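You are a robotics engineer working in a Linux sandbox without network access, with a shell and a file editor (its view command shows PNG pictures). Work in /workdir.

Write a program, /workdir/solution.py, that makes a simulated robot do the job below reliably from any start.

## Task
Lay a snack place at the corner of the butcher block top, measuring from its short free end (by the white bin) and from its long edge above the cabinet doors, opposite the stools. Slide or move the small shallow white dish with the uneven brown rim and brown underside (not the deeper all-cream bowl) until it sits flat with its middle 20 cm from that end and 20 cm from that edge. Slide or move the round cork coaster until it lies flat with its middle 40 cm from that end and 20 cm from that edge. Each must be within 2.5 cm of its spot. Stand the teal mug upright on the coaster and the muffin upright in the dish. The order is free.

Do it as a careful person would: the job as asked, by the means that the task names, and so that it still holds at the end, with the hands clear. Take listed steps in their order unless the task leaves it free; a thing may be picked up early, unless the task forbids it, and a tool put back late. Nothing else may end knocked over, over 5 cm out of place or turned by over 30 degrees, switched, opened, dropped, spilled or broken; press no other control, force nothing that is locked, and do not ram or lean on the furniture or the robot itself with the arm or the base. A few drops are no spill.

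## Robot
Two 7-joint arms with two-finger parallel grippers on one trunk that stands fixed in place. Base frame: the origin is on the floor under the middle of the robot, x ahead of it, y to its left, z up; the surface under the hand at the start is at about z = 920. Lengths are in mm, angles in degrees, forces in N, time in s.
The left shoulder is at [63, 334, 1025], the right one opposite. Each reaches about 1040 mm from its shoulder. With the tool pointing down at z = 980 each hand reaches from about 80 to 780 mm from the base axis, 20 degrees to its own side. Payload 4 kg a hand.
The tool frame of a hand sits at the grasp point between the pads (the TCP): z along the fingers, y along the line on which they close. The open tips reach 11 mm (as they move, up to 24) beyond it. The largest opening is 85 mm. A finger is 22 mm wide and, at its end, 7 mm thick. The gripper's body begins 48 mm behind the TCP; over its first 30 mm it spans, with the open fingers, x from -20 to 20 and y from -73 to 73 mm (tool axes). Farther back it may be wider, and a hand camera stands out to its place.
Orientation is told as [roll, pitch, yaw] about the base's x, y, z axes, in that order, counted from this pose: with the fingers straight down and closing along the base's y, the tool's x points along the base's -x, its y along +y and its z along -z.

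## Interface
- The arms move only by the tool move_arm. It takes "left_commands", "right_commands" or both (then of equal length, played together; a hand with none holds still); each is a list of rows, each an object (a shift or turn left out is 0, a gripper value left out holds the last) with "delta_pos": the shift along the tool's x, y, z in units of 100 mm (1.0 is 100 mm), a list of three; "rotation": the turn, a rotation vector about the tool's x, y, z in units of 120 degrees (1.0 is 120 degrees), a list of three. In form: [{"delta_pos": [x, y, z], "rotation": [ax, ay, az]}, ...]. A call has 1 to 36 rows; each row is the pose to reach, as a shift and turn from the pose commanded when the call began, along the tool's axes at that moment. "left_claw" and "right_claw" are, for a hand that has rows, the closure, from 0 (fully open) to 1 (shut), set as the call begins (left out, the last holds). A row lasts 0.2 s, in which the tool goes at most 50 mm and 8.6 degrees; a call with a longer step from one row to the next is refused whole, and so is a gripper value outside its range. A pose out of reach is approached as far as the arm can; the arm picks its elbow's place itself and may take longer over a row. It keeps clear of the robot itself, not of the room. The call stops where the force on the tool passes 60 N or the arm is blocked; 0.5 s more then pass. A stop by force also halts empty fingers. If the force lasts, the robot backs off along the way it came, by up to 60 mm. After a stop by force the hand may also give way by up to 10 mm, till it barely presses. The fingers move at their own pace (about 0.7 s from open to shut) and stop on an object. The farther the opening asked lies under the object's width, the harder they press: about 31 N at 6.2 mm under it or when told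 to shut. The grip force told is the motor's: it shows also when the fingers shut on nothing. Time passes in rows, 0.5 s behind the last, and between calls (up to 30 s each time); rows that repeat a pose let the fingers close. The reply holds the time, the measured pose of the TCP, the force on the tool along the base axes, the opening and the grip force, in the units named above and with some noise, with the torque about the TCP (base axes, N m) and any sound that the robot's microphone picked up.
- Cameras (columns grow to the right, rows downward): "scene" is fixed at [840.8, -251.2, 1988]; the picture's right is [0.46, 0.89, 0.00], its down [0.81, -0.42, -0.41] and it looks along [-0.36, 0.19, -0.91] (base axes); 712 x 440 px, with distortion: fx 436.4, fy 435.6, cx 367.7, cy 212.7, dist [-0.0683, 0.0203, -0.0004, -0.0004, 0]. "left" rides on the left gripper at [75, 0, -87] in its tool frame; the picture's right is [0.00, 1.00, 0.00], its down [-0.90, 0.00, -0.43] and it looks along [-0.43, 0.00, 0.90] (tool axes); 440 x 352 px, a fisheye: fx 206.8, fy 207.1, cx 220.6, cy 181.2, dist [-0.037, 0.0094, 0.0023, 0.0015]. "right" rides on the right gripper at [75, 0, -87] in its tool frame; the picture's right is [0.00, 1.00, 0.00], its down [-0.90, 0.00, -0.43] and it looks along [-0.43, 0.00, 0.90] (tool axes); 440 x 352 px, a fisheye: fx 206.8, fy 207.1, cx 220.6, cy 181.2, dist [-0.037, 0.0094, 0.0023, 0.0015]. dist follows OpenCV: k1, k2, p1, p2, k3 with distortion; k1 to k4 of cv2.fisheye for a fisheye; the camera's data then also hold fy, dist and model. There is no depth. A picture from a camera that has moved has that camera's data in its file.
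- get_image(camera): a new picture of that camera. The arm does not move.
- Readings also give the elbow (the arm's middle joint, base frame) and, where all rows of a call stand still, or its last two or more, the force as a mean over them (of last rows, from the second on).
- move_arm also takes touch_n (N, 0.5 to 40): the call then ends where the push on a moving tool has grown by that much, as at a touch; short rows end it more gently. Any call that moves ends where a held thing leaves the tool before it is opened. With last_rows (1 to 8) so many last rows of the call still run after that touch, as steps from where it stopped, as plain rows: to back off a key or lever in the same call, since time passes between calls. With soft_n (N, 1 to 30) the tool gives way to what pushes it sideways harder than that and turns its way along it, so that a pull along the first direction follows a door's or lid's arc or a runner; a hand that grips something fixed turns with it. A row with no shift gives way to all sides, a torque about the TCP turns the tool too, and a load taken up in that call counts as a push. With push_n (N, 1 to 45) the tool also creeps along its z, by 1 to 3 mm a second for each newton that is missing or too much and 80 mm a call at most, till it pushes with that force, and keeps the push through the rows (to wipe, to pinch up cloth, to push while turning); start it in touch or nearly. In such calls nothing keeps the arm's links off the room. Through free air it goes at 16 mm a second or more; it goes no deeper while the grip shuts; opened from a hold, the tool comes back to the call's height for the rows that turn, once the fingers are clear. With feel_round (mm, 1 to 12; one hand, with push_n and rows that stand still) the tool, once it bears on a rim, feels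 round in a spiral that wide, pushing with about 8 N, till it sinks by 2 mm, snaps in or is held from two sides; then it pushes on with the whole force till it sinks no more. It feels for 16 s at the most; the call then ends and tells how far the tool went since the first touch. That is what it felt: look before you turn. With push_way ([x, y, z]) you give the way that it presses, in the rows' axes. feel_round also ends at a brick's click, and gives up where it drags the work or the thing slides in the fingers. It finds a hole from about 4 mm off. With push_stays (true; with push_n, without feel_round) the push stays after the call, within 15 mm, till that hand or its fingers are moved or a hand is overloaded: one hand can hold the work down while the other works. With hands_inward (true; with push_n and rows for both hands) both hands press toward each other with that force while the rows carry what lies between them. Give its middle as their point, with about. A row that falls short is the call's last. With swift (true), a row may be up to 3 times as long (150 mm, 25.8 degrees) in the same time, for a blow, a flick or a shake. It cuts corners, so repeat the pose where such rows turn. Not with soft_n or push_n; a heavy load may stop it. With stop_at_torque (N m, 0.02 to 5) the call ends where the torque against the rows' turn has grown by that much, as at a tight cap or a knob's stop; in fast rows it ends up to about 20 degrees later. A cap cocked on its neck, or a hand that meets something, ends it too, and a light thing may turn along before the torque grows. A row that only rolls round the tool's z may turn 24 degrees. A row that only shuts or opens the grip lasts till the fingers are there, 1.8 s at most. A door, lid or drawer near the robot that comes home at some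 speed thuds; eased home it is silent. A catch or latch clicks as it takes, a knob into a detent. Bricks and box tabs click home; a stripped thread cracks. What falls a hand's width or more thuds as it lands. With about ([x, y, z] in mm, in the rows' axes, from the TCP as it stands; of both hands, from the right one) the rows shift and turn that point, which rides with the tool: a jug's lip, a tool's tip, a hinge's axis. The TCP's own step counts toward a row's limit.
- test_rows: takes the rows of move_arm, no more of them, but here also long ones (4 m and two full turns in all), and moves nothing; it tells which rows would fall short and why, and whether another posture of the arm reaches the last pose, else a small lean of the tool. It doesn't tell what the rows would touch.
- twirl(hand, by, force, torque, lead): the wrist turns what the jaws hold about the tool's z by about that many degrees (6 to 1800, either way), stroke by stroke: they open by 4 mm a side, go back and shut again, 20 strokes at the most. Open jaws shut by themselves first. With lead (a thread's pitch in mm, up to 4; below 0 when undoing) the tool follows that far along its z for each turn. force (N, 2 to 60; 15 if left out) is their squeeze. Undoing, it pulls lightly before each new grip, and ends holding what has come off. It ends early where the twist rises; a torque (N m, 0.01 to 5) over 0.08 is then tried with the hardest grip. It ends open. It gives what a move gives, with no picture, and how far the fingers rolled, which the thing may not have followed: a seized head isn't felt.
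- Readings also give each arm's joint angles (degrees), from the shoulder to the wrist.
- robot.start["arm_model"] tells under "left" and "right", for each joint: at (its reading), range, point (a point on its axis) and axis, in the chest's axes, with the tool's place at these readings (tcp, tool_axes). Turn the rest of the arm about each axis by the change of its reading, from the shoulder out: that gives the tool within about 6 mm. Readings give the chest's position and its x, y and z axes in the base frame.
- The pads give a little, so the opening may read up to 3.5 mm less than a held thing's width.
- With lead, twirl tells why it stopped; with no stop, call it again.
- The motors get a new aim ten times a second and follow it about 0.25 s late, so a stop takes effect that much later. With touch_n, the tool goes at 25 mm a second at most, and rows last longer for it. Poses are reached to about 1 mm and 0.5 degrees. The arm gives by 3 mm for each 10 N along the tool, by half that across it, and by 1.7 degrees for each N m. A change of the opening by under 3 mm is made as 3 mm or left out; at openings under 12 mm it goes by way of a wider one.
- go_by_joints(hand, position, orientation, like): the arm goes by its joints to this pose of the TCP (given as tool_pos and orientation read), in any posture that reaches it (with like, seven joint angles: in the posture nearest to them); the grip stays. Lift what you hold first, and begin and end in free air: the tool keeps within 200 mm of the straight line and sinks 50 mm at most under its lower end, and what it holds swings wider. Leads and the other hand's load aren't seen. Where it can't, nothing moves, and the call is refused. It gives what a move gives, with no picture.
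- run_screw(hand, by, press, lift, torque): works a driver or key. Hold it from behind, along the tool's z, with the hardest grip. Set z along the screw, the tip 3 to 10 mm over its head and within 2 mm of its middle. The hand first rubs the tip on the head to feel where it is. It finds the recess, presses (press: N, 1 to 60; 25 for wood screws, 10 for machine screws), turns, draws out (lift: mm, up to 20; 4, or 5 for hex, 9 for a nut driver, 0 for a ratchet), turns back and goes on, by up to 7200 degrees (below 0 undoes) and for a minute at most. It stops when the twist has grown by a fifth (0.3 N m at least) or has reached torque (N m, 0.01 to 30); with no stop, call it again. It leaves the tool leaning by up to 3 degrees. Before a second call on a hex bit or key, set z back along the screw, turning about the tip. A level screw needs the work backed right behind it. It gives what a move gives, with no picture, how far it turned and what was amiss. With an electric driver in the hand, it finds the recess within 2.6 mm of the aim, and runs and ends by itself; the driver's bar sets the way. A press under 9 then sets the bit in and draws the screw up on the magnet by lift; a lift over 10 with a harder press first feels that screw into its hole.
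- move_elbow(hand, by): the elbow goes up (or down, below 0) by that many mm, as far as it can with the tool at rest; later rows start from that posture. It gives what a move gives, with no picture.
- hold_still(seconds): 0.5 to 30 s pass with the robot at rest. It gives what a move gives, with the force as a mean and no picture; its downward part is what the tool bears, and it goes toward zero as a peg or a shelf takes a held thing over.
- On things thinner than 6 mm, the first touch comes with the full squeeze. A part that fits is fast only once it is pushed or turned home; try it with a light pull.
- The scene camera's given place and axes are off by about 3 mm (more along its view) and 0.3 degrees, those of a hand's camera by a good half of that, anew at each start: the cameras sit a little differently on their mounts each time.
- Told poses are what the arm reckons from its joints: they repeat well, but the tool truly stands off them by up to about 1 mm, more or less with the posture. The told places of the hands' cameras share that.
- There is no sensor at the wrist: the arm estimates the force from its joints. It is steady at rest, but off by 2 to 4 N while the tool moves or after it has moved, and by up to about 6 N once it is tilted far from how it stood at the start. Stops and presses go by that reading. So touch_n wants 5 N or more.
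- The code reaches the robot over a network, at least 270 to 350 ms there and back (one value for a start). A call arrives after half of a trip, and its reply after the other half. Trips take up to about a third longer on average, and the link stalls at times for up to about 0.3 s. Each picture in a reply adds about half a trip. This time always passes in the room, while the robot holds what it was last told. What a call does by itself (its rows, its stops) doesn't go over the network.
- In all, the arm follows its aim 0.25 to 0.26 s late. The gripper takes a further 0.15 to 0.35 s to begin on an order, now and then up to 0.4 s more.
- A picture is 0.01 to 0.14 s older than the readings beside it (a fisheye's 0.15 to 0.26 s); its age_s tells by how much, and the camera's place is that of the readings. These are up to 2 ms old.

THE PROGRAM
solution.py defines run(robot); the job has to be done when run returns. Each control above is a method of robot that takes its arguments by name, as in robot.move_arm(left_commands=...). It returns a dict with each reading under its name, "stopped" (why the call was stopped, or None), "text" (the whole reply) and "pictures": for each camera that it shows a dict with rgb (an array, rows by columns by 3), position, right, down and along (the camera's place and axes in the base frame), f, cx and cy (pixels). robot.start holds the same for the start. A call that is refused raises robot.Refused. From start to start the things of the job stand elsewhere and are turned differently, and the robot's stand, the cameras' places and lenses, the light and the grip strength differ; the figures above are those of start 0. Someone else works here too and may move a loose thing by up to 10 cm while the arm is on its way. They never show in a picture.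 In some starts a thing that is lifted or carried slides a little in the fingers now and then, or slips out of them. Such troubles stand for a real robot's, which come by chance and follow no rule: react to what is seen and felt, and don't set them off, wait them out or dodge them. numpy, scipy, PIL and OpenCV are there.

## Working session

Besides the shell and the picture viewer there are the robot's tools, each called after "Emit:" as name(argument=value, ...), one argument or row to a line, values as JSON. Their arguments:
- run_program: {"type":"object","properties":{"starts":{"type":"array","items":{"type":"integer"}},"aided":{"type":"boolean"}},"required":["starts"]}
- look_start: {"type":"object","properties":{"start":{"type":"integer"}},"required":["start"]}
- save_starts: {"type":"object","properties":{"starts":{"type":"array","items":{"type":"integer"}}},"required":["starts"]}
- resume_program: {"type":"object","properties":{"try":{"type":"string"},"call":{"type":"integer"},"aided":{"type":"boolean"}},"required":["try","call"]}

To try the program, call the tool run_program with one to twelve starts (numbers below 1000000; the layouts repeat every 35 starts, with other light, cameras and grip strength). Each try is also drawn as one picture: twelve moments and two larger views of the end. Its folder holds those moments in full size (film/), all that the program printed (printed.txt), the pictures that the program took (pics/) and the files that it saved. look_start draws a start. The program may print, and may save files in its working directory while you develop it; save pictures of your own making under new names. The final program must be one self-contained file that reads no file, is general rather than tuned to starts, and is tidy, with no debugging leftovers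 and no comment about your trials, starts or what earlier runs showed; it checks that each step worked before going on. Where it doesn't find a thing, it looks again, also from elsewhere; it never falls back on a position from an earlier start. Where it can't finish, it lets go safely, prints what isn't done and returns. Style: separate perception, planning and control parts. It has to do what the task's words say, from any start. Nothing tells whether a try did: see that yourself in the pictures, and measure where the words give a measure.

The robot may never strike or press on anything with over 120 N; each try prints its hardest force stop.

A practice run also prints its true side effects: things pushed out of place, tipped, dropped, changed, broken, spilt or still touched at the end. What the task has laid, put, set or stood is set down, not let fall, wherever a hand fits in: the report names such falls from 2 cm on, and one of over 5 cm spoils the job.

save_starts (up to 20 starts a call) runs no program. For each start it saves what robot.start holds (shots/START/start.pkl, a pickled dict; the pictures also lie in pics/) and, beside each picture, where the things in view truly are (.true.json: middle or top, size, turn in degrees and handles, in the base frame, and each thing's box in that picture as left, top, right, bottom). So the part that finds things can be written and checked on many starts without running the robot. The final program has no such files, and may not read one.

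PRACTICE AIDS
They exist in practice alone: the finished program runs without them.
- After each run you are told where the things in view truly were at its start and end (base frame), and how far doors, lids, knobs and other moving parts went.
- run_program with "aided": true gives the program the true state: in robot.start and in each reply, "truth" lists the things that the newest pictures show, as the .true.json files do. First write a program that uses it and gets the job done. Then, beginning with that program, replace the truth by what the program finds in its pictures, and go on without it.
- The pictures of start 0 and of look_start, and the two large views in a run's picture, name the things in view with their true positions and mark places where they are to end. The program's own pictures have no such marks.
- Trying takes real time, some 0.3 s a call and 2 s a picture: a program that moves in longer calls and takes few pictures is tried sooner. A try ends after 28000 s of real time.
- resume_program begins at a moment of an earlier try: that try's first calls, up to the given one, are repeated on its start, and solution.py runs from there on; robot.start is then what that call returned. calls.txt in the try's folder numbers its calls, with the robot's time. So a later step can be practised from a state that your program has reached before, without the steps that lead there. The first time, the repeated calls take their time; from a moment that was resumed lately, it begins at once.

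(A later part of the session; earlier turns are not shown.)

```bash
cd /workdir && cat src/c_plan.py src/d_ctrl.py
```

```text
# ======================================================================================
# Planning
# ======================================================================================
# A pose is an array [x, y, z, lean x, lean y, yaw]: the TCP, the way in which the fingers
# lean from straight down (its length in degrees), and the turn about the fingers.

SHOULDERS = {"left": np.array([63.0, 334.0, 1025.0]), "right": np.array([63.0, -334.0, 1025.0])}
UPPER_ARM, FOREARM, WRIST_TO_TCP = 420.0, 314.0, 309.5
WRIST_REACH = (260.0, 714.0)
INNER_REACH = 195.0
WRIST_BEND = (18.0, 114.0)  # any straighter, and the arm twists as the hand is swung
TRAVEL_HEIGHT = 160.0
CLUTTER_HEIGHT = 60.0
MUFFIN_GRIP_HEIGHT = 50.0
FINGERS_DOWN = np.diag([-1.0, 1.0, -1.0])
UP = np.array([0.0, 0.0, 1.0, 0.0, 0.0, 0.0])

# How high things are carried.  A muffin that slips has to come clear of the fingers, which
# would otherwise drag it over; over its base, each has to clear the rim.
CARRY_LIFT = {"dish": 0.0, "coaster": 0.0, "muffin": 44.0, "mug": 15.0}
RIM_LIFT = {"dish": 0.0, "coaster": 0.0, "muffin": 50.0, "mug": 22.0}


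def tool_axes(poses):
    """The tool's axes, as columns, for one pose or many."""
    flat = np.radians(np.reshape(poses, (-1, 6)))
    zero = np.zeros(len(flat))
    lean = Rotation.from_rotvec(np.stack([flat[:, 4], -flat[:, 3], zero], -1))
    yaw = Rotation.from_rotvec(np.stack([zero, zero, flat[:, 5]], -1))
    return ((lean * yaw).as_matrix() @ FINGERS_DOWN).reshape(*np.shape(poses)[:-1], 3, 3)


def wrist_of(hand, poses):
    """Where the wrist is, from the shoulder."""
    return poses[..., :3] - SHOULDERS[hand] - WRIST_TO_TCP * tool_axes(poses)[..., 2]


def plain_posture(hand, poses):
    """About the joint angles with which an untwisted arm, its elbow up, holds a pose."""
    side = 1 if hand == "right" else -1
    azimuth, wrist = bearing(poses[..., :2] - SHOULDERS[hand][:2]), wrist_of(hand, poses)
    out, up = (wrist[..., :2] * unit(azimuth)).sum(-1), wrist[..., 2]
    bend = (out ** 2 + up ** 2 - UPPER_ARM ** 2 - FOREARM ** 2) / (2 * UPPER_ARM * FOREARM)
    elbow = np.degrees(np.arccos(np.clip(bend, -1, 1)))
    shoulder = np.degrees(np.arctan2(out, up)) - bearing([UPPER_ARM, 0] + FOREARM * unit(elbow))
    wrist_bend = 180 - (poses[..., 3:5] * unit(azimuth)).sum(-1) - shoulder - elbow
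    roll, zero = side * (poses[..., 5] - azimuth - 180), np.zeros_like(elbow)
    return np.stack([side * azimuth, shoulder, zero, elbow, zero, wrist_bend, roll], -1)


def within_reach(hand, poses):
    span = distance(wrist_of(hand, poses), 0)
    outside = distance(poses[..., :2], SHOULDERS[hand][:2]) > INNER_REACH
    return outside & (span > WRIST_REACH[0]) & (span < WRIST_REACH[1])


def easy_for_wrist(grip, xy):
    """Whether a grip at xy, and the hover over it, leave the wrist room to swing the hand."""
    poses = np.array([grip.pose(xy), grip.hover(xy)])
    bend = plain_posture(grip.hand, poses)[..., 5]
    return (within_reach(grip.hand, poses) & (bend > WRIST_BEND[0]) & (bend < WRIST_BEND[1])).all(0)


@dataclass(frozen=True)
class Grip:
    """How a hand stands to a thing.  It turns with the arm, so it holds at any place."""
    hand: str
    height: float
    lean: float = 0.0
    skew: float = 0.0   # of the lean, from straight away from the shoulder
    roll: float = 180.0  # at 180 the fingers close across the lean, with the camera ahead
    ahead: float = 0.0  # of the TCP from the thing's middle, along the lean
    aside: float = 0.0  # and to the left of that
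    opening: float = 85.0
    closed: float = 0.0

    def heading(self, xy):
        return bearing(xy - SHOULDERS[self.hand][:2]) + self.skew

    def pose(self, xy, lift=0.0, back=0.0):
        """The pose with the thing at xy and lifted, drawn back along the fingers."""
        heading, lean = self.heading(xy), np.radians(self.lean)
        place = xy + (self.ahead - back * np.sin(lean)) * unit(heading) + self.aside * unit(heading + 90)
        return np.concatenate([at_height(place, self.height + lift + back * np.cos(lean)),
                               self.lean * unit(heading), (heading + self.roll)[..., None]], -1)

    def hover(self, xy, floor=0.0):
        """The pose drawn back to the height at which the hand travels."""
        return self.pose(xy, floor, (TRAVEL_HEIGHT - self.height - floor) / np.cos(np.radians(self.lean)))

    def parts(self):
        """The hand as discs across its axis: x, y, z in the tool's frame, and radius."""
        half = self.opening / 2
        finger = np.array([[0, half + 4, 15, 12], [0, half + 10, -20, 15],
                           [0, half + 10, -48, 22], [0, 48, -70, 24]])
        body = [[0, 0, -48, 25], [0, 0, -85, 45], [0, 0, -150, 50], [75, 0, -80, 28]]
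        return np.vstack([finger, finger * [1, -1, 1, 1], body])


def dish_grips(hand, thing):
    """Pinches of the near wall, leaning as that wall does."""
    for lean, skew, roll in itertools.product((22, 30), (0, -25, 25, -50, 50), (90, 270)):
        yield Grip(hand, 40, lean, skew, roll, ahead=-62, opening=38), lean - 22 + abs(skew) / 40


def coaster_grips(hand, thing):
    """Both fingertips on its face, a little apart."""
    for lean, skew in itertools.product((0, 10, 20, 30), (0, -45, 45, -90, 90)):
        yield Grip(hand, 30, lean, skew, opening=34), lean / 8 + abs(skew) / 60


def muffin_grips(hand, thing):
    """Across the cap at its widest level, best from a heading at which it sits well."""
    for lean, skew in itertools.product(range(12, 61, 6), range(-80, 81, 10)):
        grip = Grip(hand, MUFFIN_GRIP_HEIGHT, lean, skew)
        heading = grip.heading(thing.xy) - thing.turn
        unease, closed = min((cost + (wrapped(heading - way) / 8) ** 2, opening)
                             for way, opening, cost in MUFFIN_HOLDS)
        yield replace(grip, closed=closed), (lean / 20) ** 2 + abs(skew) / 40 + unease


def mug_grips(hand, thing):
    """Pinches of the rim, away from the handle."""
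    for lean, skew, side in itertools.product((0, 8, 16, 22), range(-90, 91, 30), (-1, 1)):
        grip = Grip(hand, 78, lean, skew, aside=35 * side, opening=34)
        pinch = grip.heading(thing.xy) + 90 * side
        if thing.turn is not None and abs(wrapped(pinch - thing.turn)) > 55:
            yield grip, (lean / 10) ** 2 + abs(skew) / 60


# The ways to take each thing, each with a cost for how awkward it is.
GRIPS = {"dish": dish_grips, "coaster": coaster_grips, "muffin": muffin_grips, "mug": mug_grips}


def look_pose(xy, height, back=220.0):
    """A hand, and its pose, for a look from above at something of a height at xy."""
    hand = min(SHOULDERS, key=lambda side: distance(xy, SHOULDERS[side][:2]))
    shoulder = SHOULDERS[hand][:2]
    way, span = unit(bearing(xy - shoulder)), max(distance(xy, shoulder), INNER_REACH + 25)
    for short, lean in itertools.product((0, 100, 200, 400), (14, 8, 2, 20, 26, 32, 38, 44, 50)):
        pose = Grip(hand, height, lean).pose(shoulder + (span - short) * way, back=back)
        if within_reach(hand, pose):
            return hand, pose
    raise Setback("a place to be looked at is out of reach")


def park_pose(hand):
    """Beside the trunk, where the arm hides nothing from the scene camera."""
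    place = SHOULDERS[hand][:2] + 440 * unit(66 * np.sign(SHOULDERS[hand][1]))
    return Grip(hand, 270).pose(place)


def discs_of(name, thing):
    """A thing as upright cylinders: middle, radius, height of the top."""
    shape = SHAPES[name]
    top = thing.floor + shape.height
    if thing.lying:
        return [(thing.xy, shape.radius, top), (thing.xy - 28 * unit(thing.turn), 30, top)]
    if name != "mug":
        return [(thing.xy, shape.radius, top)]
    if thing.turn is None:
        return [(thing.xy, HANDLE_REACH, top)]
    return [(thing.xy, shape.radius, top), (thing.xy + (HANDLE_REACH - 18) * unit(thing.turn), 18, top)]


class Room:
    """The free space on the top: what the clutter and the given things leave."""

    def __init__(self, top, grid, clutter, things):
        self.top, self.grid = top, grid
        self.to_clutter = np.full(grid.shape, 1e3)
        if clutter.any():
            self.to_clutter = ndimage.distance_transform_edt(~clutter) * grid.step
        self.discs = [disc for name, thing in things.items() for disc in discs_of(name, thing)]

    def gap(self, xy, radius, bottom):
        """The gap to the nearest obstacle of a cylinder whose foot is at the height `bottom`."""
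        spans = [(self.to_clutter[self.grid.cell(xy)], CLUTTER_HEIGHT)]
        spans += [(distance(xy, middle) - size, top) for middle, size, top in self.discs]
        return np.min([np.where(bottom > top, np.hypot(np.maximum(span - radius, 0), 2 * (bottom - top)),
                                span - radius) for span, top in spans], axis=0)

    def crowding(self, name, thing, grip, xy):
        """A cost for how tight it is for the thing and the hand that holds it, at places xy."""
        lift = CARRY_LIFT[name]
        gaps = [self.top.inset(xy) - SHAPES[name].radius]
        turn = grip.heading(xy) - grip.heading(thing.xy)
        for middle, radius, _ in discs_of(name, thing):
            arm = distance(middle, thing.xy) * unit(bearing(middle - thing.xy) + turn)
            gaps.append(self.gap(xy + arm, radius, lift))
        poses = grip.pose(xy, thing.floor)
        axes = tool_axes(poses)
        for *centre, radius in grip.parts():
            point = poses[..., :3] + axes @ centre
            bottom = point[..., 2] - TOP_Z - radius * np.sin(np.radians(abs(grip.lean)))
            gaps.append(self.gap(point[..., :2], radius, bottom))
        gaps = np.array(gaps)
        return (4 * ramp(gaps, 45, 0) ** 2 + 60 * ramp(gaps, 6, -24)).sum(0)


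def find_route(name, thing, grip, goal, room):
    """The best smooth curve on which to take a thing to its goal, and its cost."""
    grid = Grid(np.minimum(thing.xy, goal) - 260, np.maximum(thing.xy, goal) + 260, 8.0)
    toll = 1 + room.crowding(name, thing, grip, grid.xy)
    toll += 1e3 * ~within_reach(grip.hand, grip.pose(grid.xy, CARRY_LIFT[name]))
    ways = unit(bearing(goal - thing.xy) + np.arange(0.0, 360.0, 15.0))
    lengths = np.array([distance(goal, thing.xy) / 3, 60.0, 170.0, 330.0])
    pulls = (lengths[:, None, None] * ways).reshape(-1, 2)
    t = np.linspace(0.0, 1.0, 48)[:, None]
    curves = ((1 - t) ** 3 * thing.xy + 3 * (1 - t) ** 2 * t * (thing.xy + pulls[:, None, None])
              + 3 * (1 - t) * t ** 2 * (goal - pulls[None, :, None]) + t ** 3 * goal).reshape(-1, len(t), 2)
    costs = (distance(curves[:, 1:], curves[:, :-1]) * toll[grid.cell(curves[:, 1:])]).sum(1)
    return curves[costs.argmin()], costs.min()


def choose_grip(name, thing, goal, room, failed):
    """The grip that best takes a thing to its goal; those like a failed one cost more."""
    ends, ranked = np.array([thing.xy, goal]), []
    for grip, cost in itertools.chain(*(GRIPS[name](hand, thing) for hand in SHOULDERS)):
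        poses = np.array([grip.hover(ends), grip.pose(ends), grip.pose(ends, RIM_LIFT[name])])
        if within_reach(grip.hand, poses).all():
            cost += room.crowding(name, thing, grip, ends).sum()
            cost += sum(3 * ramp(abs(wrapped(grip.heading(thing.xy) - way)), 40, 0) for way in failed)
            ranked.append((cost, grip))
    if not ranked:
        return None
    ranked = sorted(ranked, key=lambda entry: entry[0])[:6]
    costs = [cost + find_route(name, thing, grip, goal, room)[1] / 100 for cost, grip in ranked]
    return ranked[int(np.argmin(costs))][1]


def lying_grips(hand, thing):
    """Grips across a lying muffin's axis, each with the sign of a lean toward its cap."""
    for way, lean in itertools.product((1, -1), range(-60, 61, 5)):
        skew = wrapped(bearing(way * unit(thing.turn)) - bearing(thing.xy - SHOULDERS[hand][:2]))
        grip = Grip(hand, LYING_HEIGHT, lean, skew)
        if abs(skew) < 110 and easy_for_wrist(grip, thing.xy):
            yield grip, way


def turned_grips(grip, way):
    """The grips into which the wrist can turn one on a lying muffin, each with a cost.

    Swinging the fingers toward the cap brings the cap up.  Where they can't swing so far,
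    the muffin is first just laid across the arm, as it is then easiest to right.
    """
    for skew in (grip.skew, -90, -45, 0, 45, 90):
        swivel = abs(skew - grip.skew)
        for turn, cost in ((65, 0.0), (55, 4.0)):
            if way * grip.lean + turn <= 60 and swivel < 115:
                yield Grip(grip.hand, MUFFIN_GRIP_HEIGHT, grip.lean + way * turn, skew), cost + swivel / 45
        if abs(skew) == 90 and swivel < 115:
            yield Grip(grip.hand, LYING_HEIGHT, grip.lean, skew), 25.0 + swivel / 45


def choose_righting(thing, room):
    """The best grip on a lying muffin, that grip once turned, and where to set the muffin down."""
    places = Grid.around(thing.xy, 240.0, 60.0).xy.reshape(-1, 2)
    way_there = np.linspace(thing.xy, places, 7)[2:]
    places = places[(room.gap(way_there, 55.0, 0.0).min(0) > 0) & (room.top.inset(places) > 120)]
    ranked = []
    for grip, way in itertools.chain(*(lying_grips(hand, thing) for hand in SHOULDERS)):
        taking = room.crowding("muffin", thing, grip, thing.xy) + (grip.lean / 25) ** 2 + abs(grip.skew) / 60
        for turned, cost in turned_grips(grip, way):
            halfway = replace(turned, lean=(grip.lean + turned.lean) / 2, skew=(grip.skew + turned.skew) / 2)
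            costs = (taking + cost + (turned.lean / 25) ** 2 + distance(places, thing.xy) / 40
                     + room.crowding("muffin", thing, halfway, (thing.xy + places) / 2)
                     + room.crowding("muffin", thing, turned, places))
            if turned.height == LYING_HEIGHT:
                costs += np.abs(distance(places, SHOULDERS[grip.hand][:2]) - 480) / 15
            easy = easy_for_wrist(turned, places)
            ranked += [(cost, grip, turned, place) for cost, place in zip(costs[easy], places[easy])]
    return min(ranked, key=lambda entry: entry[0])[1:] if ranked else None


def free_place(name, near, room):
    """A place close to `near` where the named thing is out of the way of both spots."""
    places = Grid.around(near, 300.0, 10.0).xy.reshape(-1, 2)
    radius = HANDLE_REACH if name == "mug" else SHAPES[name].radius
    gaps = [room.gap(places, radius, 0.0), room.top.inset(places) - radius]
    gaps += [distance(places, room.top.place(*spot)) - SHAPES[base].radius - radius
             for base, spot in SPOTS.items()]
    return places[(distance(places, near) + 2e3 * ramp(np.min(gaps, axis=0), 70, -30)).argmin()]


def unmet_goals(top, things):
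    """The things that aren't yet where they belong, in the order in which they are seen to."""
    unmet = []
    for load, base in BASE_OF.items():
        loaded = load in things and things[load].floor > 0 and not things[load].lying
        if base not in things or distance(things[base].xy, top.place(*SPOTS[base])) > (17 if loaded else 10):
            unmet.append(base)
        slack = {"muffin": 16, "mug": 13}[load]
        if not (loaded and base in things and distance(things[load].xy, things[base].xy) < slack):
            unmet.append(load)
    return unmet


def in_the_way(base, spot, things):
    """A thing that rests on the base or stands on its spot, if there is one."""
    for name, thing in things.items():
        on_it = BASE_OF.get(name) == base and thing.floor > 0
        on_spot = any(distance(middle, spot) < radius + SHAPES[base].radius + 5
                      for middle, radius, _ in discs_of(name, thing))
        if name != base and (on_it or on_spot):
            return name
    return None


# ======================================================================================
# Control
# ======================================================================================

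FULL_OPENING = 85.0
MAX_ROWS = 36


def paced(poses, step):
    """Rows along a chain of poses that start and end gently and stay within `step` mm."""
    changes = np.diff(poses, axis=0)
    turns = distance(changes[:, 3:5], 0) + np.abs(changes[:, 5])
    efforts = np.maximum(distance(changes[:, :3], 0) / step, turns / 7.5) + 1e-6
    along = np.concatenate([[0.0], efforts.cumsum()])
    t = np.linspace(0.0, 1.0, int(np.ceil(1.4 * along[-1])) + 1)[1:]
    marks = (t - 0.06 * np.sin(2 * np.pi * t)) * along[-1]
    return np.stack([np.interp(marks, along, column) for column in poses.T], -1)


def swing(hand, start, end):
    """Poses from start to end round the shoulder, never nearer to it than the ends are."""
    shoulder = SHOULDERS[hand][:2]
    t = np.linspace(0.0, 1.0, 30)
    ends = np.array([start, end])
    azimuths = bearing(ends[:, :2] - shoulder)
    leans = (ends[:, 3] + 1j * ends[:, 4]) * np.exp(-1j * np.radians(azimuths))
    azimuth, span, z, lean, yaw = (a + (b - a) * t for a, b in (
        azimuths, distance(ends[:, :2], shoulder), ends[:, 2], leans, ends[:, 5]))
    lean = lean * np.exp(1j * np.radians(azimuth))
    return np.column_stack([shoulder + span[:, None] * unit(azimuth), z, lean.real, lean.imag, yaw])


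class Arms:
    """Moves the hands by poses in the base frame; only one is ever out over the top."""

    def __init__(self, robot):
        self.robot, self.reading = robot, robot.start
        self.aims = {hand: self.measured(hand) for hand in SHOULDERS}

    def measured(self, hand):
        position = np.asarray(self.reading[f"{hand}_tool_pos"], float)
        turn = Rotation.from_euler("xyz", self.reading[f"{hand}_orientation"], degrees=True)
        fingers = turn.apply([0.0, 0.0, -1.0])
        lean = np.degrees(np.arccos(np.clip(-fingers[2], -1, 1))) * unit(bearing(fingers))
        upright = Rotation.from_rotvec([-lean[1], lean[0], 0.0], degrees=True) * turn
        azimuth = bearing(position - SHOULDERS[hand])
        yaw = azimuth + (bearing(upright.apply([1.0, 0.0, 0.0])) - azimuth) % 360
        return np.array([*position, *lean, yaw])

    def pose(self, hand):
        """Where the hand is, turned as it was last told unless it plainly is otherwise."""
        pose = self.measured(hand)
        if np.abs(pose[3:] - self.aims[hand][3:]).max() < 1.2:
            pose[3:] = self.aims[hand][3:]
        return pose

    def width(self, hand):
        return self.reading[f"{hand}_width"]

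    def squeeze(self, hand):
        return self.reading[f"{hand}_finger_force"]

    def view(self, camera):
        picture = self.robot.get_image(camera=camera)["pictures"][camera]
        return View(picture, self.width(camera) if camera in SHOULDERS else None)

    def play(self, hand, poses, opening=None, **options):
        """Run through poses, one a row; returns why it stopped early, or None."""
        if opening is not None:
            options[f"{hand}_claw"] = float(np.clip(1 - opening / FULL_OPENING, 0, 1))
        for batch in np.array_split(poses, -(-len(poses) // MAX_ROWS)):
            start = self.pose(hand)
            axes = tool_axes(start)
            shifts = (batch[:, :3] - start[:3]) @ axes / 100
            turns = Rotation.from_matrix(axes.T @ tool_axes(batch)).as_rotvec(degrees=True) / 120
            rows = [{"delta_pos": shift.tolist(), "rotation": turn.tolist()}
                    for shift, turn in zip(shifts, turns)]
            try:
                self.reading = self.robot.move_arm(**{f"{hand}_commands": rows}, **options)
            except self.robot.Refused as refusal:
                raise Setback(f"a move was refused: {refusal}") from refusal
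            self.aims[hand] = batch[-1]
            if self.reading["stopped"]:
                self.aims[hand] = batch[distance(batch[:, :3], self.measured(hand)[:3]).argmin()]
                return self.reading["stopped"]
        return None

    def follow(self, hand, poses, step, **options):
        """Go through a pose or a chain of them; returns why it stopped early, or None."""
        return self.play(hand, paced(np.vstack([self.pose(hand), poses]), step), **options)

    def go(self, hand, poses, step, **options):
        """As follow, but the hand has to get there."""
        stopped = self.follow(hand, poses, step, **options)
        if stopped or distance(self.measured(hand)[:3], np.reshape(poses, (-1, 6))[-1, :3]) > 10:
            raise Setback(f"the {hand} hand didn't get where it was sent: {stopped or 'it fell short'}")

    def stay(self, hand, rows=1, **options):
        """Keep the pose while the fingers move or a push builds up."""
        return self.play(hand, np.tile(self.pose(hand), (rows, 1)), **options)

    def withdraw(self, hand):
        """Draw the hand back along its fingers to the height at which it travels."""
        for _ in range(6):
            pose = self.pose(hand)
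            fingers, rise = tool_axes(pose)[:, 2], TOP_Z + TRAVEL_HEIGHT - pose[2]
            if rise < 12:
                return
            pose[:3] += fingers * rise / min(fingers[2], -0.4)
            if self.follow(hand, pose, 25):
                break
        raise Setback(f"the {hand} hand didn't come clear")

    def go_by_joints(self, hand, pose):
        """Go to a pose in the arm's plain posture, which undoes what rows have twisted."""
        turn = Rotation.from_matrix(tool_axes(pose) @ FINGERS_DOWN).as_euler("xyz", degrees=True)
        try:
            self.reading = self.robot.go_by_joints(hand=hand, position=pose[:3].tolist(),
                                                   orientation=turn.tolist(),
                                                   like=plain_posture(hand, pose).tolist())
        except self.robot.Refused:
            self.go(hand, swing(hand, self.pose(hand), pose), 46)
        self.aims[hand] = pose
        if self.reading["stopped"]:
            raise Setback(f"the {hand} arm was stopped on its way: {self.reading['stopped']}")

    def fly(self, hand, pose, opening=FULL_OPENING):
        """Go round the shoulder to a pose, in legs that are each nearly straight."""
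        self.withdraw(hand)
        path = swing(hand, self.pose(hand), pose)
        sweep = np.ptp(bearing(path[:, :2] - SHOULDERS[hand][:2]))
        for stop in np.linspace(0, len(path) - 1, int(sweep // 65) + 2).astype(int)[1:]:
            self.go_by_joints(hand, path[stop])
        self.go(hand, pose, 25, opening=opening)

    def park(self, hands=tuple(SHOULDERS)):
        for hand in hands:
            if distance(self.measured(hand)[:3], park_pose(hand)[:3]) > 10:
                self.fly(hand, park_pose(hand))

    def travel(self, hand, pose, opening=FULL_OPENING):
        """Bring one hand, above everything on the top, to a pose; the other is parked first."""
        self.park([other for other in SHOULDERS if other != hand])
        self.fly(hand, pose, opening)
```

```bash
cd /workdir && cat src/e_job.py; cat dev/x2.py; cat dev/rseg.sh
```

```text
# ======================================================================================
# The job
# ======================================================================================

MAX_ROUNDS = 20
LAST_LOOK = {"dish": 60.0, "muffin": 60.0, "coaster": 35.0, "mug": 55.0}  # short of the grip
WAITING_DISTANCE = 145.0  # from the middle of a base, where a carried thing is still clear of it
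GOAL_WORDS = {"dish": "the dish on its spot", "muffin": "the muffin upright in the dish",
              "coaster": "the coaster on its spot", "mug": "the mug upright on the coaster"}


class Lookout:
    """Keeps track of where the top and the things are, and points the cameras to find out."""

    def __init__(self, arms):
        self.arms = arms
        self.top = self.grid = self.clutter = None
        self.things, self.hints = {}, {}

    def look_at(self, xy, height, **options):
        hand, pose = look_pose(xy, height, **options)
        self.arms.travel(hand, pose)
        return self.arms.view(hand)

    def find_top(self, scene):
        """Measure the corner from close by till two views agree; search the edge if need be."""
        shoulder = SHOULDERS["left"][:2]
        guess = fit_top(scene, shoulder + [200, 50], 350.0, 5.0)[0].corner
        corners = [guess]
        for left in (100, 300, -100, 200, 0, 400):
            view = self.look_at(Top(guess, 0.0).place(150, 130), 0.0, back=260.0)
            top, shown = fit_top(view, guess, 160.0, 2.0)
            if shown < 70:
                guess = shoulder + [200, left]
            elif distance(top.corner, corners).min() < 25:
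                return top
            else:
                guess = top.corner
                corners.append(guess)
        raise Setback("the corner of the top wasn't found")

    def locate(self, name, guesses):
        """Find a thing with a hand's camera: at the guesses, or else anywhere on the top."""
        sweep = [self.top.place(end, edge) for edge in (170, 470) for end in (200, 480, 760, 1040)]
        self.things.pop(name, None)
        for guess in [*guesses, *sweep]:
            view = self.look_at(guess, SHAPES[name].ring_height)
            thing = sight(name, view, guess, 220, self.things)
            if thing and distance(thing.xy, guess) > 50:
                view = self.look_at(thing.xy, SHAPES[name].ring_height)
            thing = thing and sight(name, view, thing.xy, 30, self.things)
            if thing:
                self.things[name] = thing
                return

    def lose(self, name, near):
        """Forget where a thing is, except that it should be near a place."""
        del self.things[name]
        self.hints[name] = near

    def covered(self, name):
        """Whether this is the coaster with the mug on it."""
        return name == "coaster" and "mug" in self.things and self.things["mug"].floor > 0

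    def unmoved(self, name, found):
        """Whether the scene camera's candidates bear out where a thing is known to be."""
        if name not in self.things:
            return False
        gaps = [(score, distance(xy, self.things[name].xy)) for score, xy in found]
        if self.covered(name):
            return not any(score > 0.65 and gap > 25 for score, gap in gaps)
        return any(score > 0.3 and gap < 25 for score, gap in gaps)

    def survey(self):
        """Look over the whole top, and closely at each thing that isn't where it was known to be."""
        self.arms.park()
        scene = self.arms.view("scene")
        self.top = self.top or self.find_top(scene)
        corners = np.array([self.top.place(end, edge) for end in (-80, 1250) for edge in (-80, 800)])
        grid = Grid(corners.min(0), corners.max(0), 2.0)
        for name in ("dish", "muffin", "mug", "coaster"):
            found = candidates(name, scene, grid, self.top.inset(grid.xy) > 0)[:2]
            if not self.unmoved(name, found):
                last = self.things[name].xy if name in self.things else self.hints.get(name)
                known = [] if last is None else [(0.5, last)]
                self.locate(name, [xy for _, xy in sorted(found + known, key=lambda guess: -guess[0])])
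        self.settle()
        self.grid = Grid(corners.min(0), corners.max(0), 4.0)
        self.clutter = clutter_in(scene, self.grid, self.top, self.things)

    def settle(self):
        """Work out anew which things stand on their bases."""
        for name, thing in self.things.items():
            self.things[name] = replace(thing, floor=floor_under(name, thing.xy, self.things))

    def inspect(self):
        """Measure every thing again from close by."""
        for name in list(self.things):
            if not self.covered(name):
                self.locate(name, [self.things[name].xy])
        self.settle()

    def confirm(self, name, view):
        """Refine a thing's place from a view; it has to stand about as it was taken to."""
        old = self.things.pop(name)
        new = sight(name, view, old.xy, 16, self.things)
        if new is None or new.lying:
            raise Setback(f"the {name} is no longer where it was seen")
        if name == "muffin" and abs(wrapped(new.turn - old.turn)) > 15:
            self.things[name] = new
            raise Setback("the muffin is turned otherwise than it seemed")
        self.things[name] = replace(new, turn=old.turn)
        return self.things[name]

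    def confirm_base(self, load, view):
        """See that the base is still there, by the view of the hand that carries its load."""
        base = BASE_OF[load]
        near, others = self.things[base].xy, {k: v for k, v in self.things.items() if k != load}
        if sight(base, view, near, 15, others):
            return
        scene = self.arms.view("scene")
        if not sight(base, scene, near, 25, others) and any(
                sight(base, each, near, 130, others) for each in (view, scene)):
            del self.things[base]
            raise Setback(f"the {base} is no longer where it was seen")

    def room(self, *leave_out):
        things = {name: thing for name, thing in self.things.items() if name not in leave_out}
        return Room(self.top, self.grid, self.clutter, things)


class Move:
    """Takes one thing to a goal with one grip."""

    def __init__(self, arms, lookout, name, goal, grip, room):
        self.arms, self.lookout = arms, lookout
        self.name, self.goal, self.grip, self.room = name, goal, grip, room
        self.hand, self.thing = grip.hand, lookout.things[name]
        self.touched = False
        self.let_go_at = None

    def run(self):
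        self.arms.travel(self.hand, self.grip.hover(self.thing.xy, self.thing.floor), self.grip.opening)
        try:
            self.handle()
        finally:
            self.let_go_at = self.arms.measured(self.hand)[:2]
            self.arms.stay(self.hand, opening=self.grip.opening)
            self.arms.withdraw(self.hand)

    def handle(self):
        self.close_in()
        route, _ = find_route(self.name, self.thing, self.grip, self.goal, self.room)
        self.touched = True
        self.take()
        self.bring(route)

    def close_in(self):
        """Look at the thing from the hover and again from just short of the grip."""
        for back in (LAST_LOOK[self.name], LAST_LOOK[self.name] - 8):
            self.thing = self.lookout.confirm(self.name, self.arms.view(self.hand))
            self.arms.go(self.hand, self.grip.pose(self.thing.xy, self.thing.floor, back), 20)

    def reach_in(self):
        pose = self.grip.pose(self.thing.xy, self.thing.floor)
        self.arms.follow(self.hand, pose, 10, touch_n=8)
        if distance(self.arms.measured(self.hand)[:3], pose[:3]) > 6:
            raise Setback(f"the fingers met something on their way to the {self.name}")

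    def take(self):
        """Shut the fingers on a wall of the thing."""
        self.reach_in()
        self.arms.stay(self.hand, opening=self.grip.closed)
        if not self.holds():
            raise Setback(f"the fingers didn't get the {self.name}'s wall")

    def holds(self):
        return 2.5 < self.arms.width(self.hand) < 14

    def bring(self, route, step=22, **options):
        """Slide the thing along the route, the hand staying at the height at which it is."""
        poses = self.grip.pose(route[1:])
        poses[:, 2] = self.arms.measured(self.hand)[2]
        self.arms.go(self.hand, poses, step, **options)


class Drag(Move):
    """Presses the fingertips on a flat thing and draws it along."""

    def push(self):
        down = tool_axes(self.grip.pose(self.thing.xy)).T @ [0.0, 0.0, -1.0]
        return {"push_n": 10, "push_way": down.tolist()}

    def take(self):
        self.arms.go(self.hand, self.grip.pose(self.thing.xy, 12.0), 10)
        if not self.arms.follow(self.hand, self.grip.pose(self.thing.xy, -13.0), 3, touch_n=6):
            raise Setback(f"the fingertips didn't meet the {self.name}")
        self.arms.stay(self.hand, 6, **self.push())

    def bring(self, route):
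        super().bring(route, 18, **self.push())
        self.arms.follow(self.hand, self.arms.pose(self.hand) + 15 * UP, 8)


class Carry(Move):
    """Carries a thing low over the top, a little higher where it crosses the rim of its base."""

    def bring(self, route):
        start, end = self.thing.floor, floor_under(self.name, self.goal, self.lookout.things)
        low = start + CARRY_LIFT[self.name]
        high = low if start == end else RIM_LIFT[self.name]
        try:
            self.haul(route[:1], low, 8)
            self.check_hold()
            if end > start:
                route = self.approach_base(route, low)
            if high > low:
                self.haul(route[:1], high, 14)
                self.check_hold()
        except Setback:
            self.set_down(start)
            raise
        self.haul(route[1:], high, 26)
        self.set_down(end)

    def approach_base(self, route, lift):
        """Go till just short of the base and look at it; returns the way that is left."""
        last = max(np.argmax(distance(route, self.goal) < WAITING_DISTANCE) - 1, 0)
        self.haul(route[:last + 1], lift, 26)
        self.lookout.confirm_base(self.name, self.check_hold())
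        return np.linspace(route[last], self.goal, 8)

    def haul(self, places, lift, step):
        """Take the thing through places, going on after a stop if it is still held."""
        poses = self.grip.pose(places, lift)
        for _ in range(4):
            self.arms.follow(self.hand, poses, step)
            if not self.holds():
                raise Setback(f"the {self.name} slipped out of the fingers")
            gaps = distance(poses[:, :3], self.arms.measured(self.hand)[:3])
            if gaps[-1] < 4:
                return
            poses = poses[min(gaps.argmin() + 1, len(poses) - 1):]
        raise Setback(f"the {self.name} couldn't be taken along its way")

    def check_hold(self):
        """See that the thing sits in the fingers as it should; returns the hand's view."""
        return self.arms.view(self.hand)

    def resting_pose(self, floor):
        pose = self.arms.pose(self.hand)
        pose[2] = TOP_Z + self.grip.height + floor
        return pose

    def set_down(self, floor):
        """Lower the thing till it meets what lies at the height `floor`."""
        rest = self.resting_pose(floor)
        for _ in range(2):
            if self.holds() and self.arms.pose(self.hand)[2] > rest[2] + 3:
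                self.arms.follow(self.hand, rest - 12 * UP, 2.5, touch_n=5)


class GentleCarry(Carry):
    """Carries a soft thing, held just hard enough to bear it and watched for slipping."""

    first_view = None

    def take(self):
        self.reach_in()
        if not any(self.close_to(self.grip.closed - more) > 1.0 for more in (0.0, 3.2)):
            raise Setback(f"the fingers didn't get the {self.name}")
        self.first_view = self.arms.view(self.hand)

    def close_to(self, opening):
        """Close the fingers and let the thing settle between them; returns the hardest squeeze."""
        self.arms.stay(self.hand, opening=opening)
        felt = [self.arms.squeeze(self.hand)]
        for _ in range(6):
            stopped = self.arms.stay(self.hand, 2)
            felt.append(self.arms.squeeze(self.hand))
            if not stopped and abs(felt[-1] - felt[-2]) < 1:
                break
        return max(felt)

    def slip(self, view):
        top = at_height(self.thing.xy, self.thing.floor + SHAPES[self.name].height - 5)
        return shift_in_hand(self.first_view, view, top)

    def holds(self):
        """So light a grip is hard to feel; in doubt, the camera tells."""
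        return self.arms.squeeze(self.hand) > 1.1 or self.slip(self.arms.view(self.hand)) < 15

    def check_hold(self):
        view = self.arms.view(self.hand)
        if self.slip(view) > 6:
            raise Setback(f"the {self.name} shifted in the fingers")
        return view

    def set_down(self, floor):
        """It is too soft to be felt landing, so it is lowered by measure, less what it slipped."""
        if self.holds():
            rest = self.resting_pose(floor + min(self.slip(self.arms.view(self.hand)), 10.0))
            for _ in range(3):
                if not (self.arms.follow(self.hand, rest, 8) and self.holds()):
                    return


class Righting(GentleCarry):
    """Stands a lying muffin up by a turn of the wrist."""

    def __init__(self, arms, lookout, grip, turned, place):
        super().__init__(arms, lookout, "muffin", place, grip, None)
        self.turned = turned

    def handle(self):
        xy, floor = self.thing.xy, self.thing.floor
        self.arms.go(self.hand, self.grip.pose(xy, floor, LAST_LOOK[self.name]), 20)
        self.touched = True
        self.reach_in()
        self.close_by_feel()
        self.arms.follow(self.hand, self.grip.pose(xy, floor + self.turned.height - self.grip.height + 12), 8)
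        self.arms.follow(self.hand, self.turned.pose(self.goal, floor + 12), 14)
        self.arms.follow(self.hand, self.arms.pose(self.hand) - 11 * UP, 4)

    def close_by_feel(self):
        """Its width across isn't known, so the fingers close in small steps till they hold."""
        for opening in np.arange(75.0, 59.0, -3.1):
            self.close_to(opening)
            if self.arms.squeeze(self.hand) > 1.6:
                return
        raise Setback("the fingers didn't get the lying muffin")


MOVES = {"dish": Move, "coaster": Drag, "mug": Carry, "muffin": GentleCarry}


class Job:
    """Sees to one thing after another, always going on from what the cameras show."""

    def __init__(self, robot):
        self.arms = Arms(robot)
        self.lookout = Lookout(self.arms)
        self.failed_ways = {name: [] for name in MOVES}
        self.troublesome = set()

    def unmet(self):
        top = self.lookout.top
        return unmet_goals(top, self.lookout.things) if top else list(GOAL_WORDS)

    def run(self):
        """Look, see to the next thing that is out of place, and so on till all is checked."""
        checked = False
        for _ in range(MAX_ROUNDS):
            try:
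                self.lookout.survey()
                if self.advance():
                    checked = False
                elif checked:
                    return
                else:
                    self.lookout.inspect()
                    checked = True
            except Setback as setback:
                print(f"Looking afresh: {setback}.")
                checked = False

    def advance(self):
        """Make the next move; False if there is none that can be made."""
        things, top = self.lookout.things, self.lookout.top
        unmet = self.unmet()
        for name in unmet:
            if name not in things or BASE_OF.get(name) in unmet:
                continue
            goal = things[BASE_OF[name]].xy if name in BASE_OF else top.place(*SPOTS[name])
            blocker = in_the_way(name, goal, things) if name in SPOTS else None
            if blocker:
                name, goal = blocker, free_place(blocker, things[blocker].xy, self.lookout.room(blocker))
            move = self.plan_righting() if things[name].lying else self.plan_move(name, goal)
            if move:
                self.carry_out(move)
                return True
        return False

    def plan_move(self, name, goal):
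        """A move of a thing to a goal, or toward it if no one grip reaches both places."""
        thing = self.lookout.things[name]
        on_base = thing.floor > 0 or floor_under(name, goal, self.lookout.things) > 0
        room = self.lookout.room(name, BASE_OF[name] if on_base else None)
        grip = choose_grip(name, thing, goal, room, self.failed_ways[name])
        if grip is None:
            room = self.lookout.room(name)
            goal = free_place(name, (thing.xy + goal) / 2, room)
            grip = choose_grip(name, thing, goal, room, self.failed_ways[name])
        return grip and MOVES[name](self.arms, self.lookout, name, goal, grip, room)

    def plan_righting(self):
        thing = self.lookout.things["muffin"]
        plan = choose_righting(thing, self.lookout.room("muffin", "dish" if thing.floor > 0 else None))
        return plan and Righting(self.arms, self.lookout, *plan)

    def carry_out(self, move):
        """Make a move, then look where it has left the thing."""
        try:
            move.run()
        except Setback:
            if move.touched or move.name in self.troublesome:
                self.failed_ways[move.name].append(move.grip.heading(move.thing.xy))
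            if move.touched:
                self.lookout.lose(move.name, move.let_go_at)
            self.troublesome.add(move.name)
            raise
        self.lookout.locate(move.name, [move.goal])


def run(robot):
    job = Job(robot)
    job.run()
    try:
        job.arms.park()
    except Setback as setback:
        print(f"The hands aren't parked: {setback}.")
    unmet = job.unmet()
    print("Not done: " + "; ".join(GOAL_WORDS[name] for name in unmet) + "." if unmet
          else "The snack place is laid.")

def knock(job,rng):
    """practice only: lay the muffin on its side in some direction"""
    a=job.arms; L=job.lookout; th=L.things['muffin']; room=L.room('muffin','dish' if INDISH else None)
    for _ in range(200):
        d=rng.uniform(0,360); far=L.things['dish'].xy+rng.uniform(-12,12,2) if INDISH else rng.uniform([480,-250],[720,300])
        if room.gap(far,60,0)<25-25*INDISH or room.to_clutter[room.grid.cell(far)]<70: continue
        plan=choose_righting(Thing(far,7.0*INDISH,d,True),room)
        if plan and plan[1].height!=LYING_HEIGHT: break
    else: raise Setback('cannot lay it down')
    low,up,near=plan
    if not (INDISH and th.floor): job.carry_out(job.plan_move('muffin',near))
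    th=L.things['muffin']
    mv=Righting(a,L,up,low,th.xy); h=up.hand
    a.travel(h,up.hover(th.xy,th.floor)); a.go(h,up.pose(th.xy,th.floor,60),20); mv.reach_in(); mv.close_by_feel()
    a.follow(h,up.pose(th.xy,th.floor+12),8); a.follow(h,low.pose(far,th.floor+27),14); a.follow(h,low.pose(far,th.floor+4),8)
    a.stay(h,opening=85); a.withdraw(h)
    print('LAID toward',round(wrapped(d)))
    if INDISH==1: L.look_at(far,48); a.park(); a.view('scene'); L.things.pop('muffin'); return
    L.locate('muffin',[far])

def run(robot):
    job=Job(robot); L=job.lookout
    for _ in range(3):
        try:
            L.survey()
            if 'dish' in job.unmet(): job.advance()
            else: break
        except Setback as e: print('SETBACK',e)
    rng=np.random.default_rng(int(abs(robot.start['left_tool_pos'][0]*1000))+SEED)
    for k in range(N):
        try:
            if 'muffin' not in L.things: L.survey()
            if 'muffin' not in L.things: print('LOST'); break
            if not L.things['muffin'].lying: knock(job,rng)
            th=L.things.get('muffin'); print('STATE',th)
            if th is None or not th.lying: continue
            mv=job.plan_righting()
            if not mv: print('NO PLAN'); break
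            print('RIGHT',mv.hand,mv.grip.lean,mv.turned.lean,round(mv.grip.skew),round(mv.turned.skew),round(distance(th.xy,SHOULDERS[mv.hand][:2])),round(distance(mv.goal,th.xy)))
            job.carry_out(mv); print('AFTER',L.things.get('muffin'))
        except Setback as e: print('SETBACK',e)
    job.arms.park()
SEED=0; N=2; INDISH=0
awk '/PRINT RIGHT/{f=1} f&&/rows=|PRINT|sight/{print} /PRINT (AFTER|SETBACK)/{f=0}' runs/$1/log.txt | sed -E 's/ +/ /g; s/j3 -?[0-9]+//; s/\| [a-z]+//; s/(left|right) rows//; s/stopped in row//; s/(left|right)_claw/c/' | cut -c1-170
```

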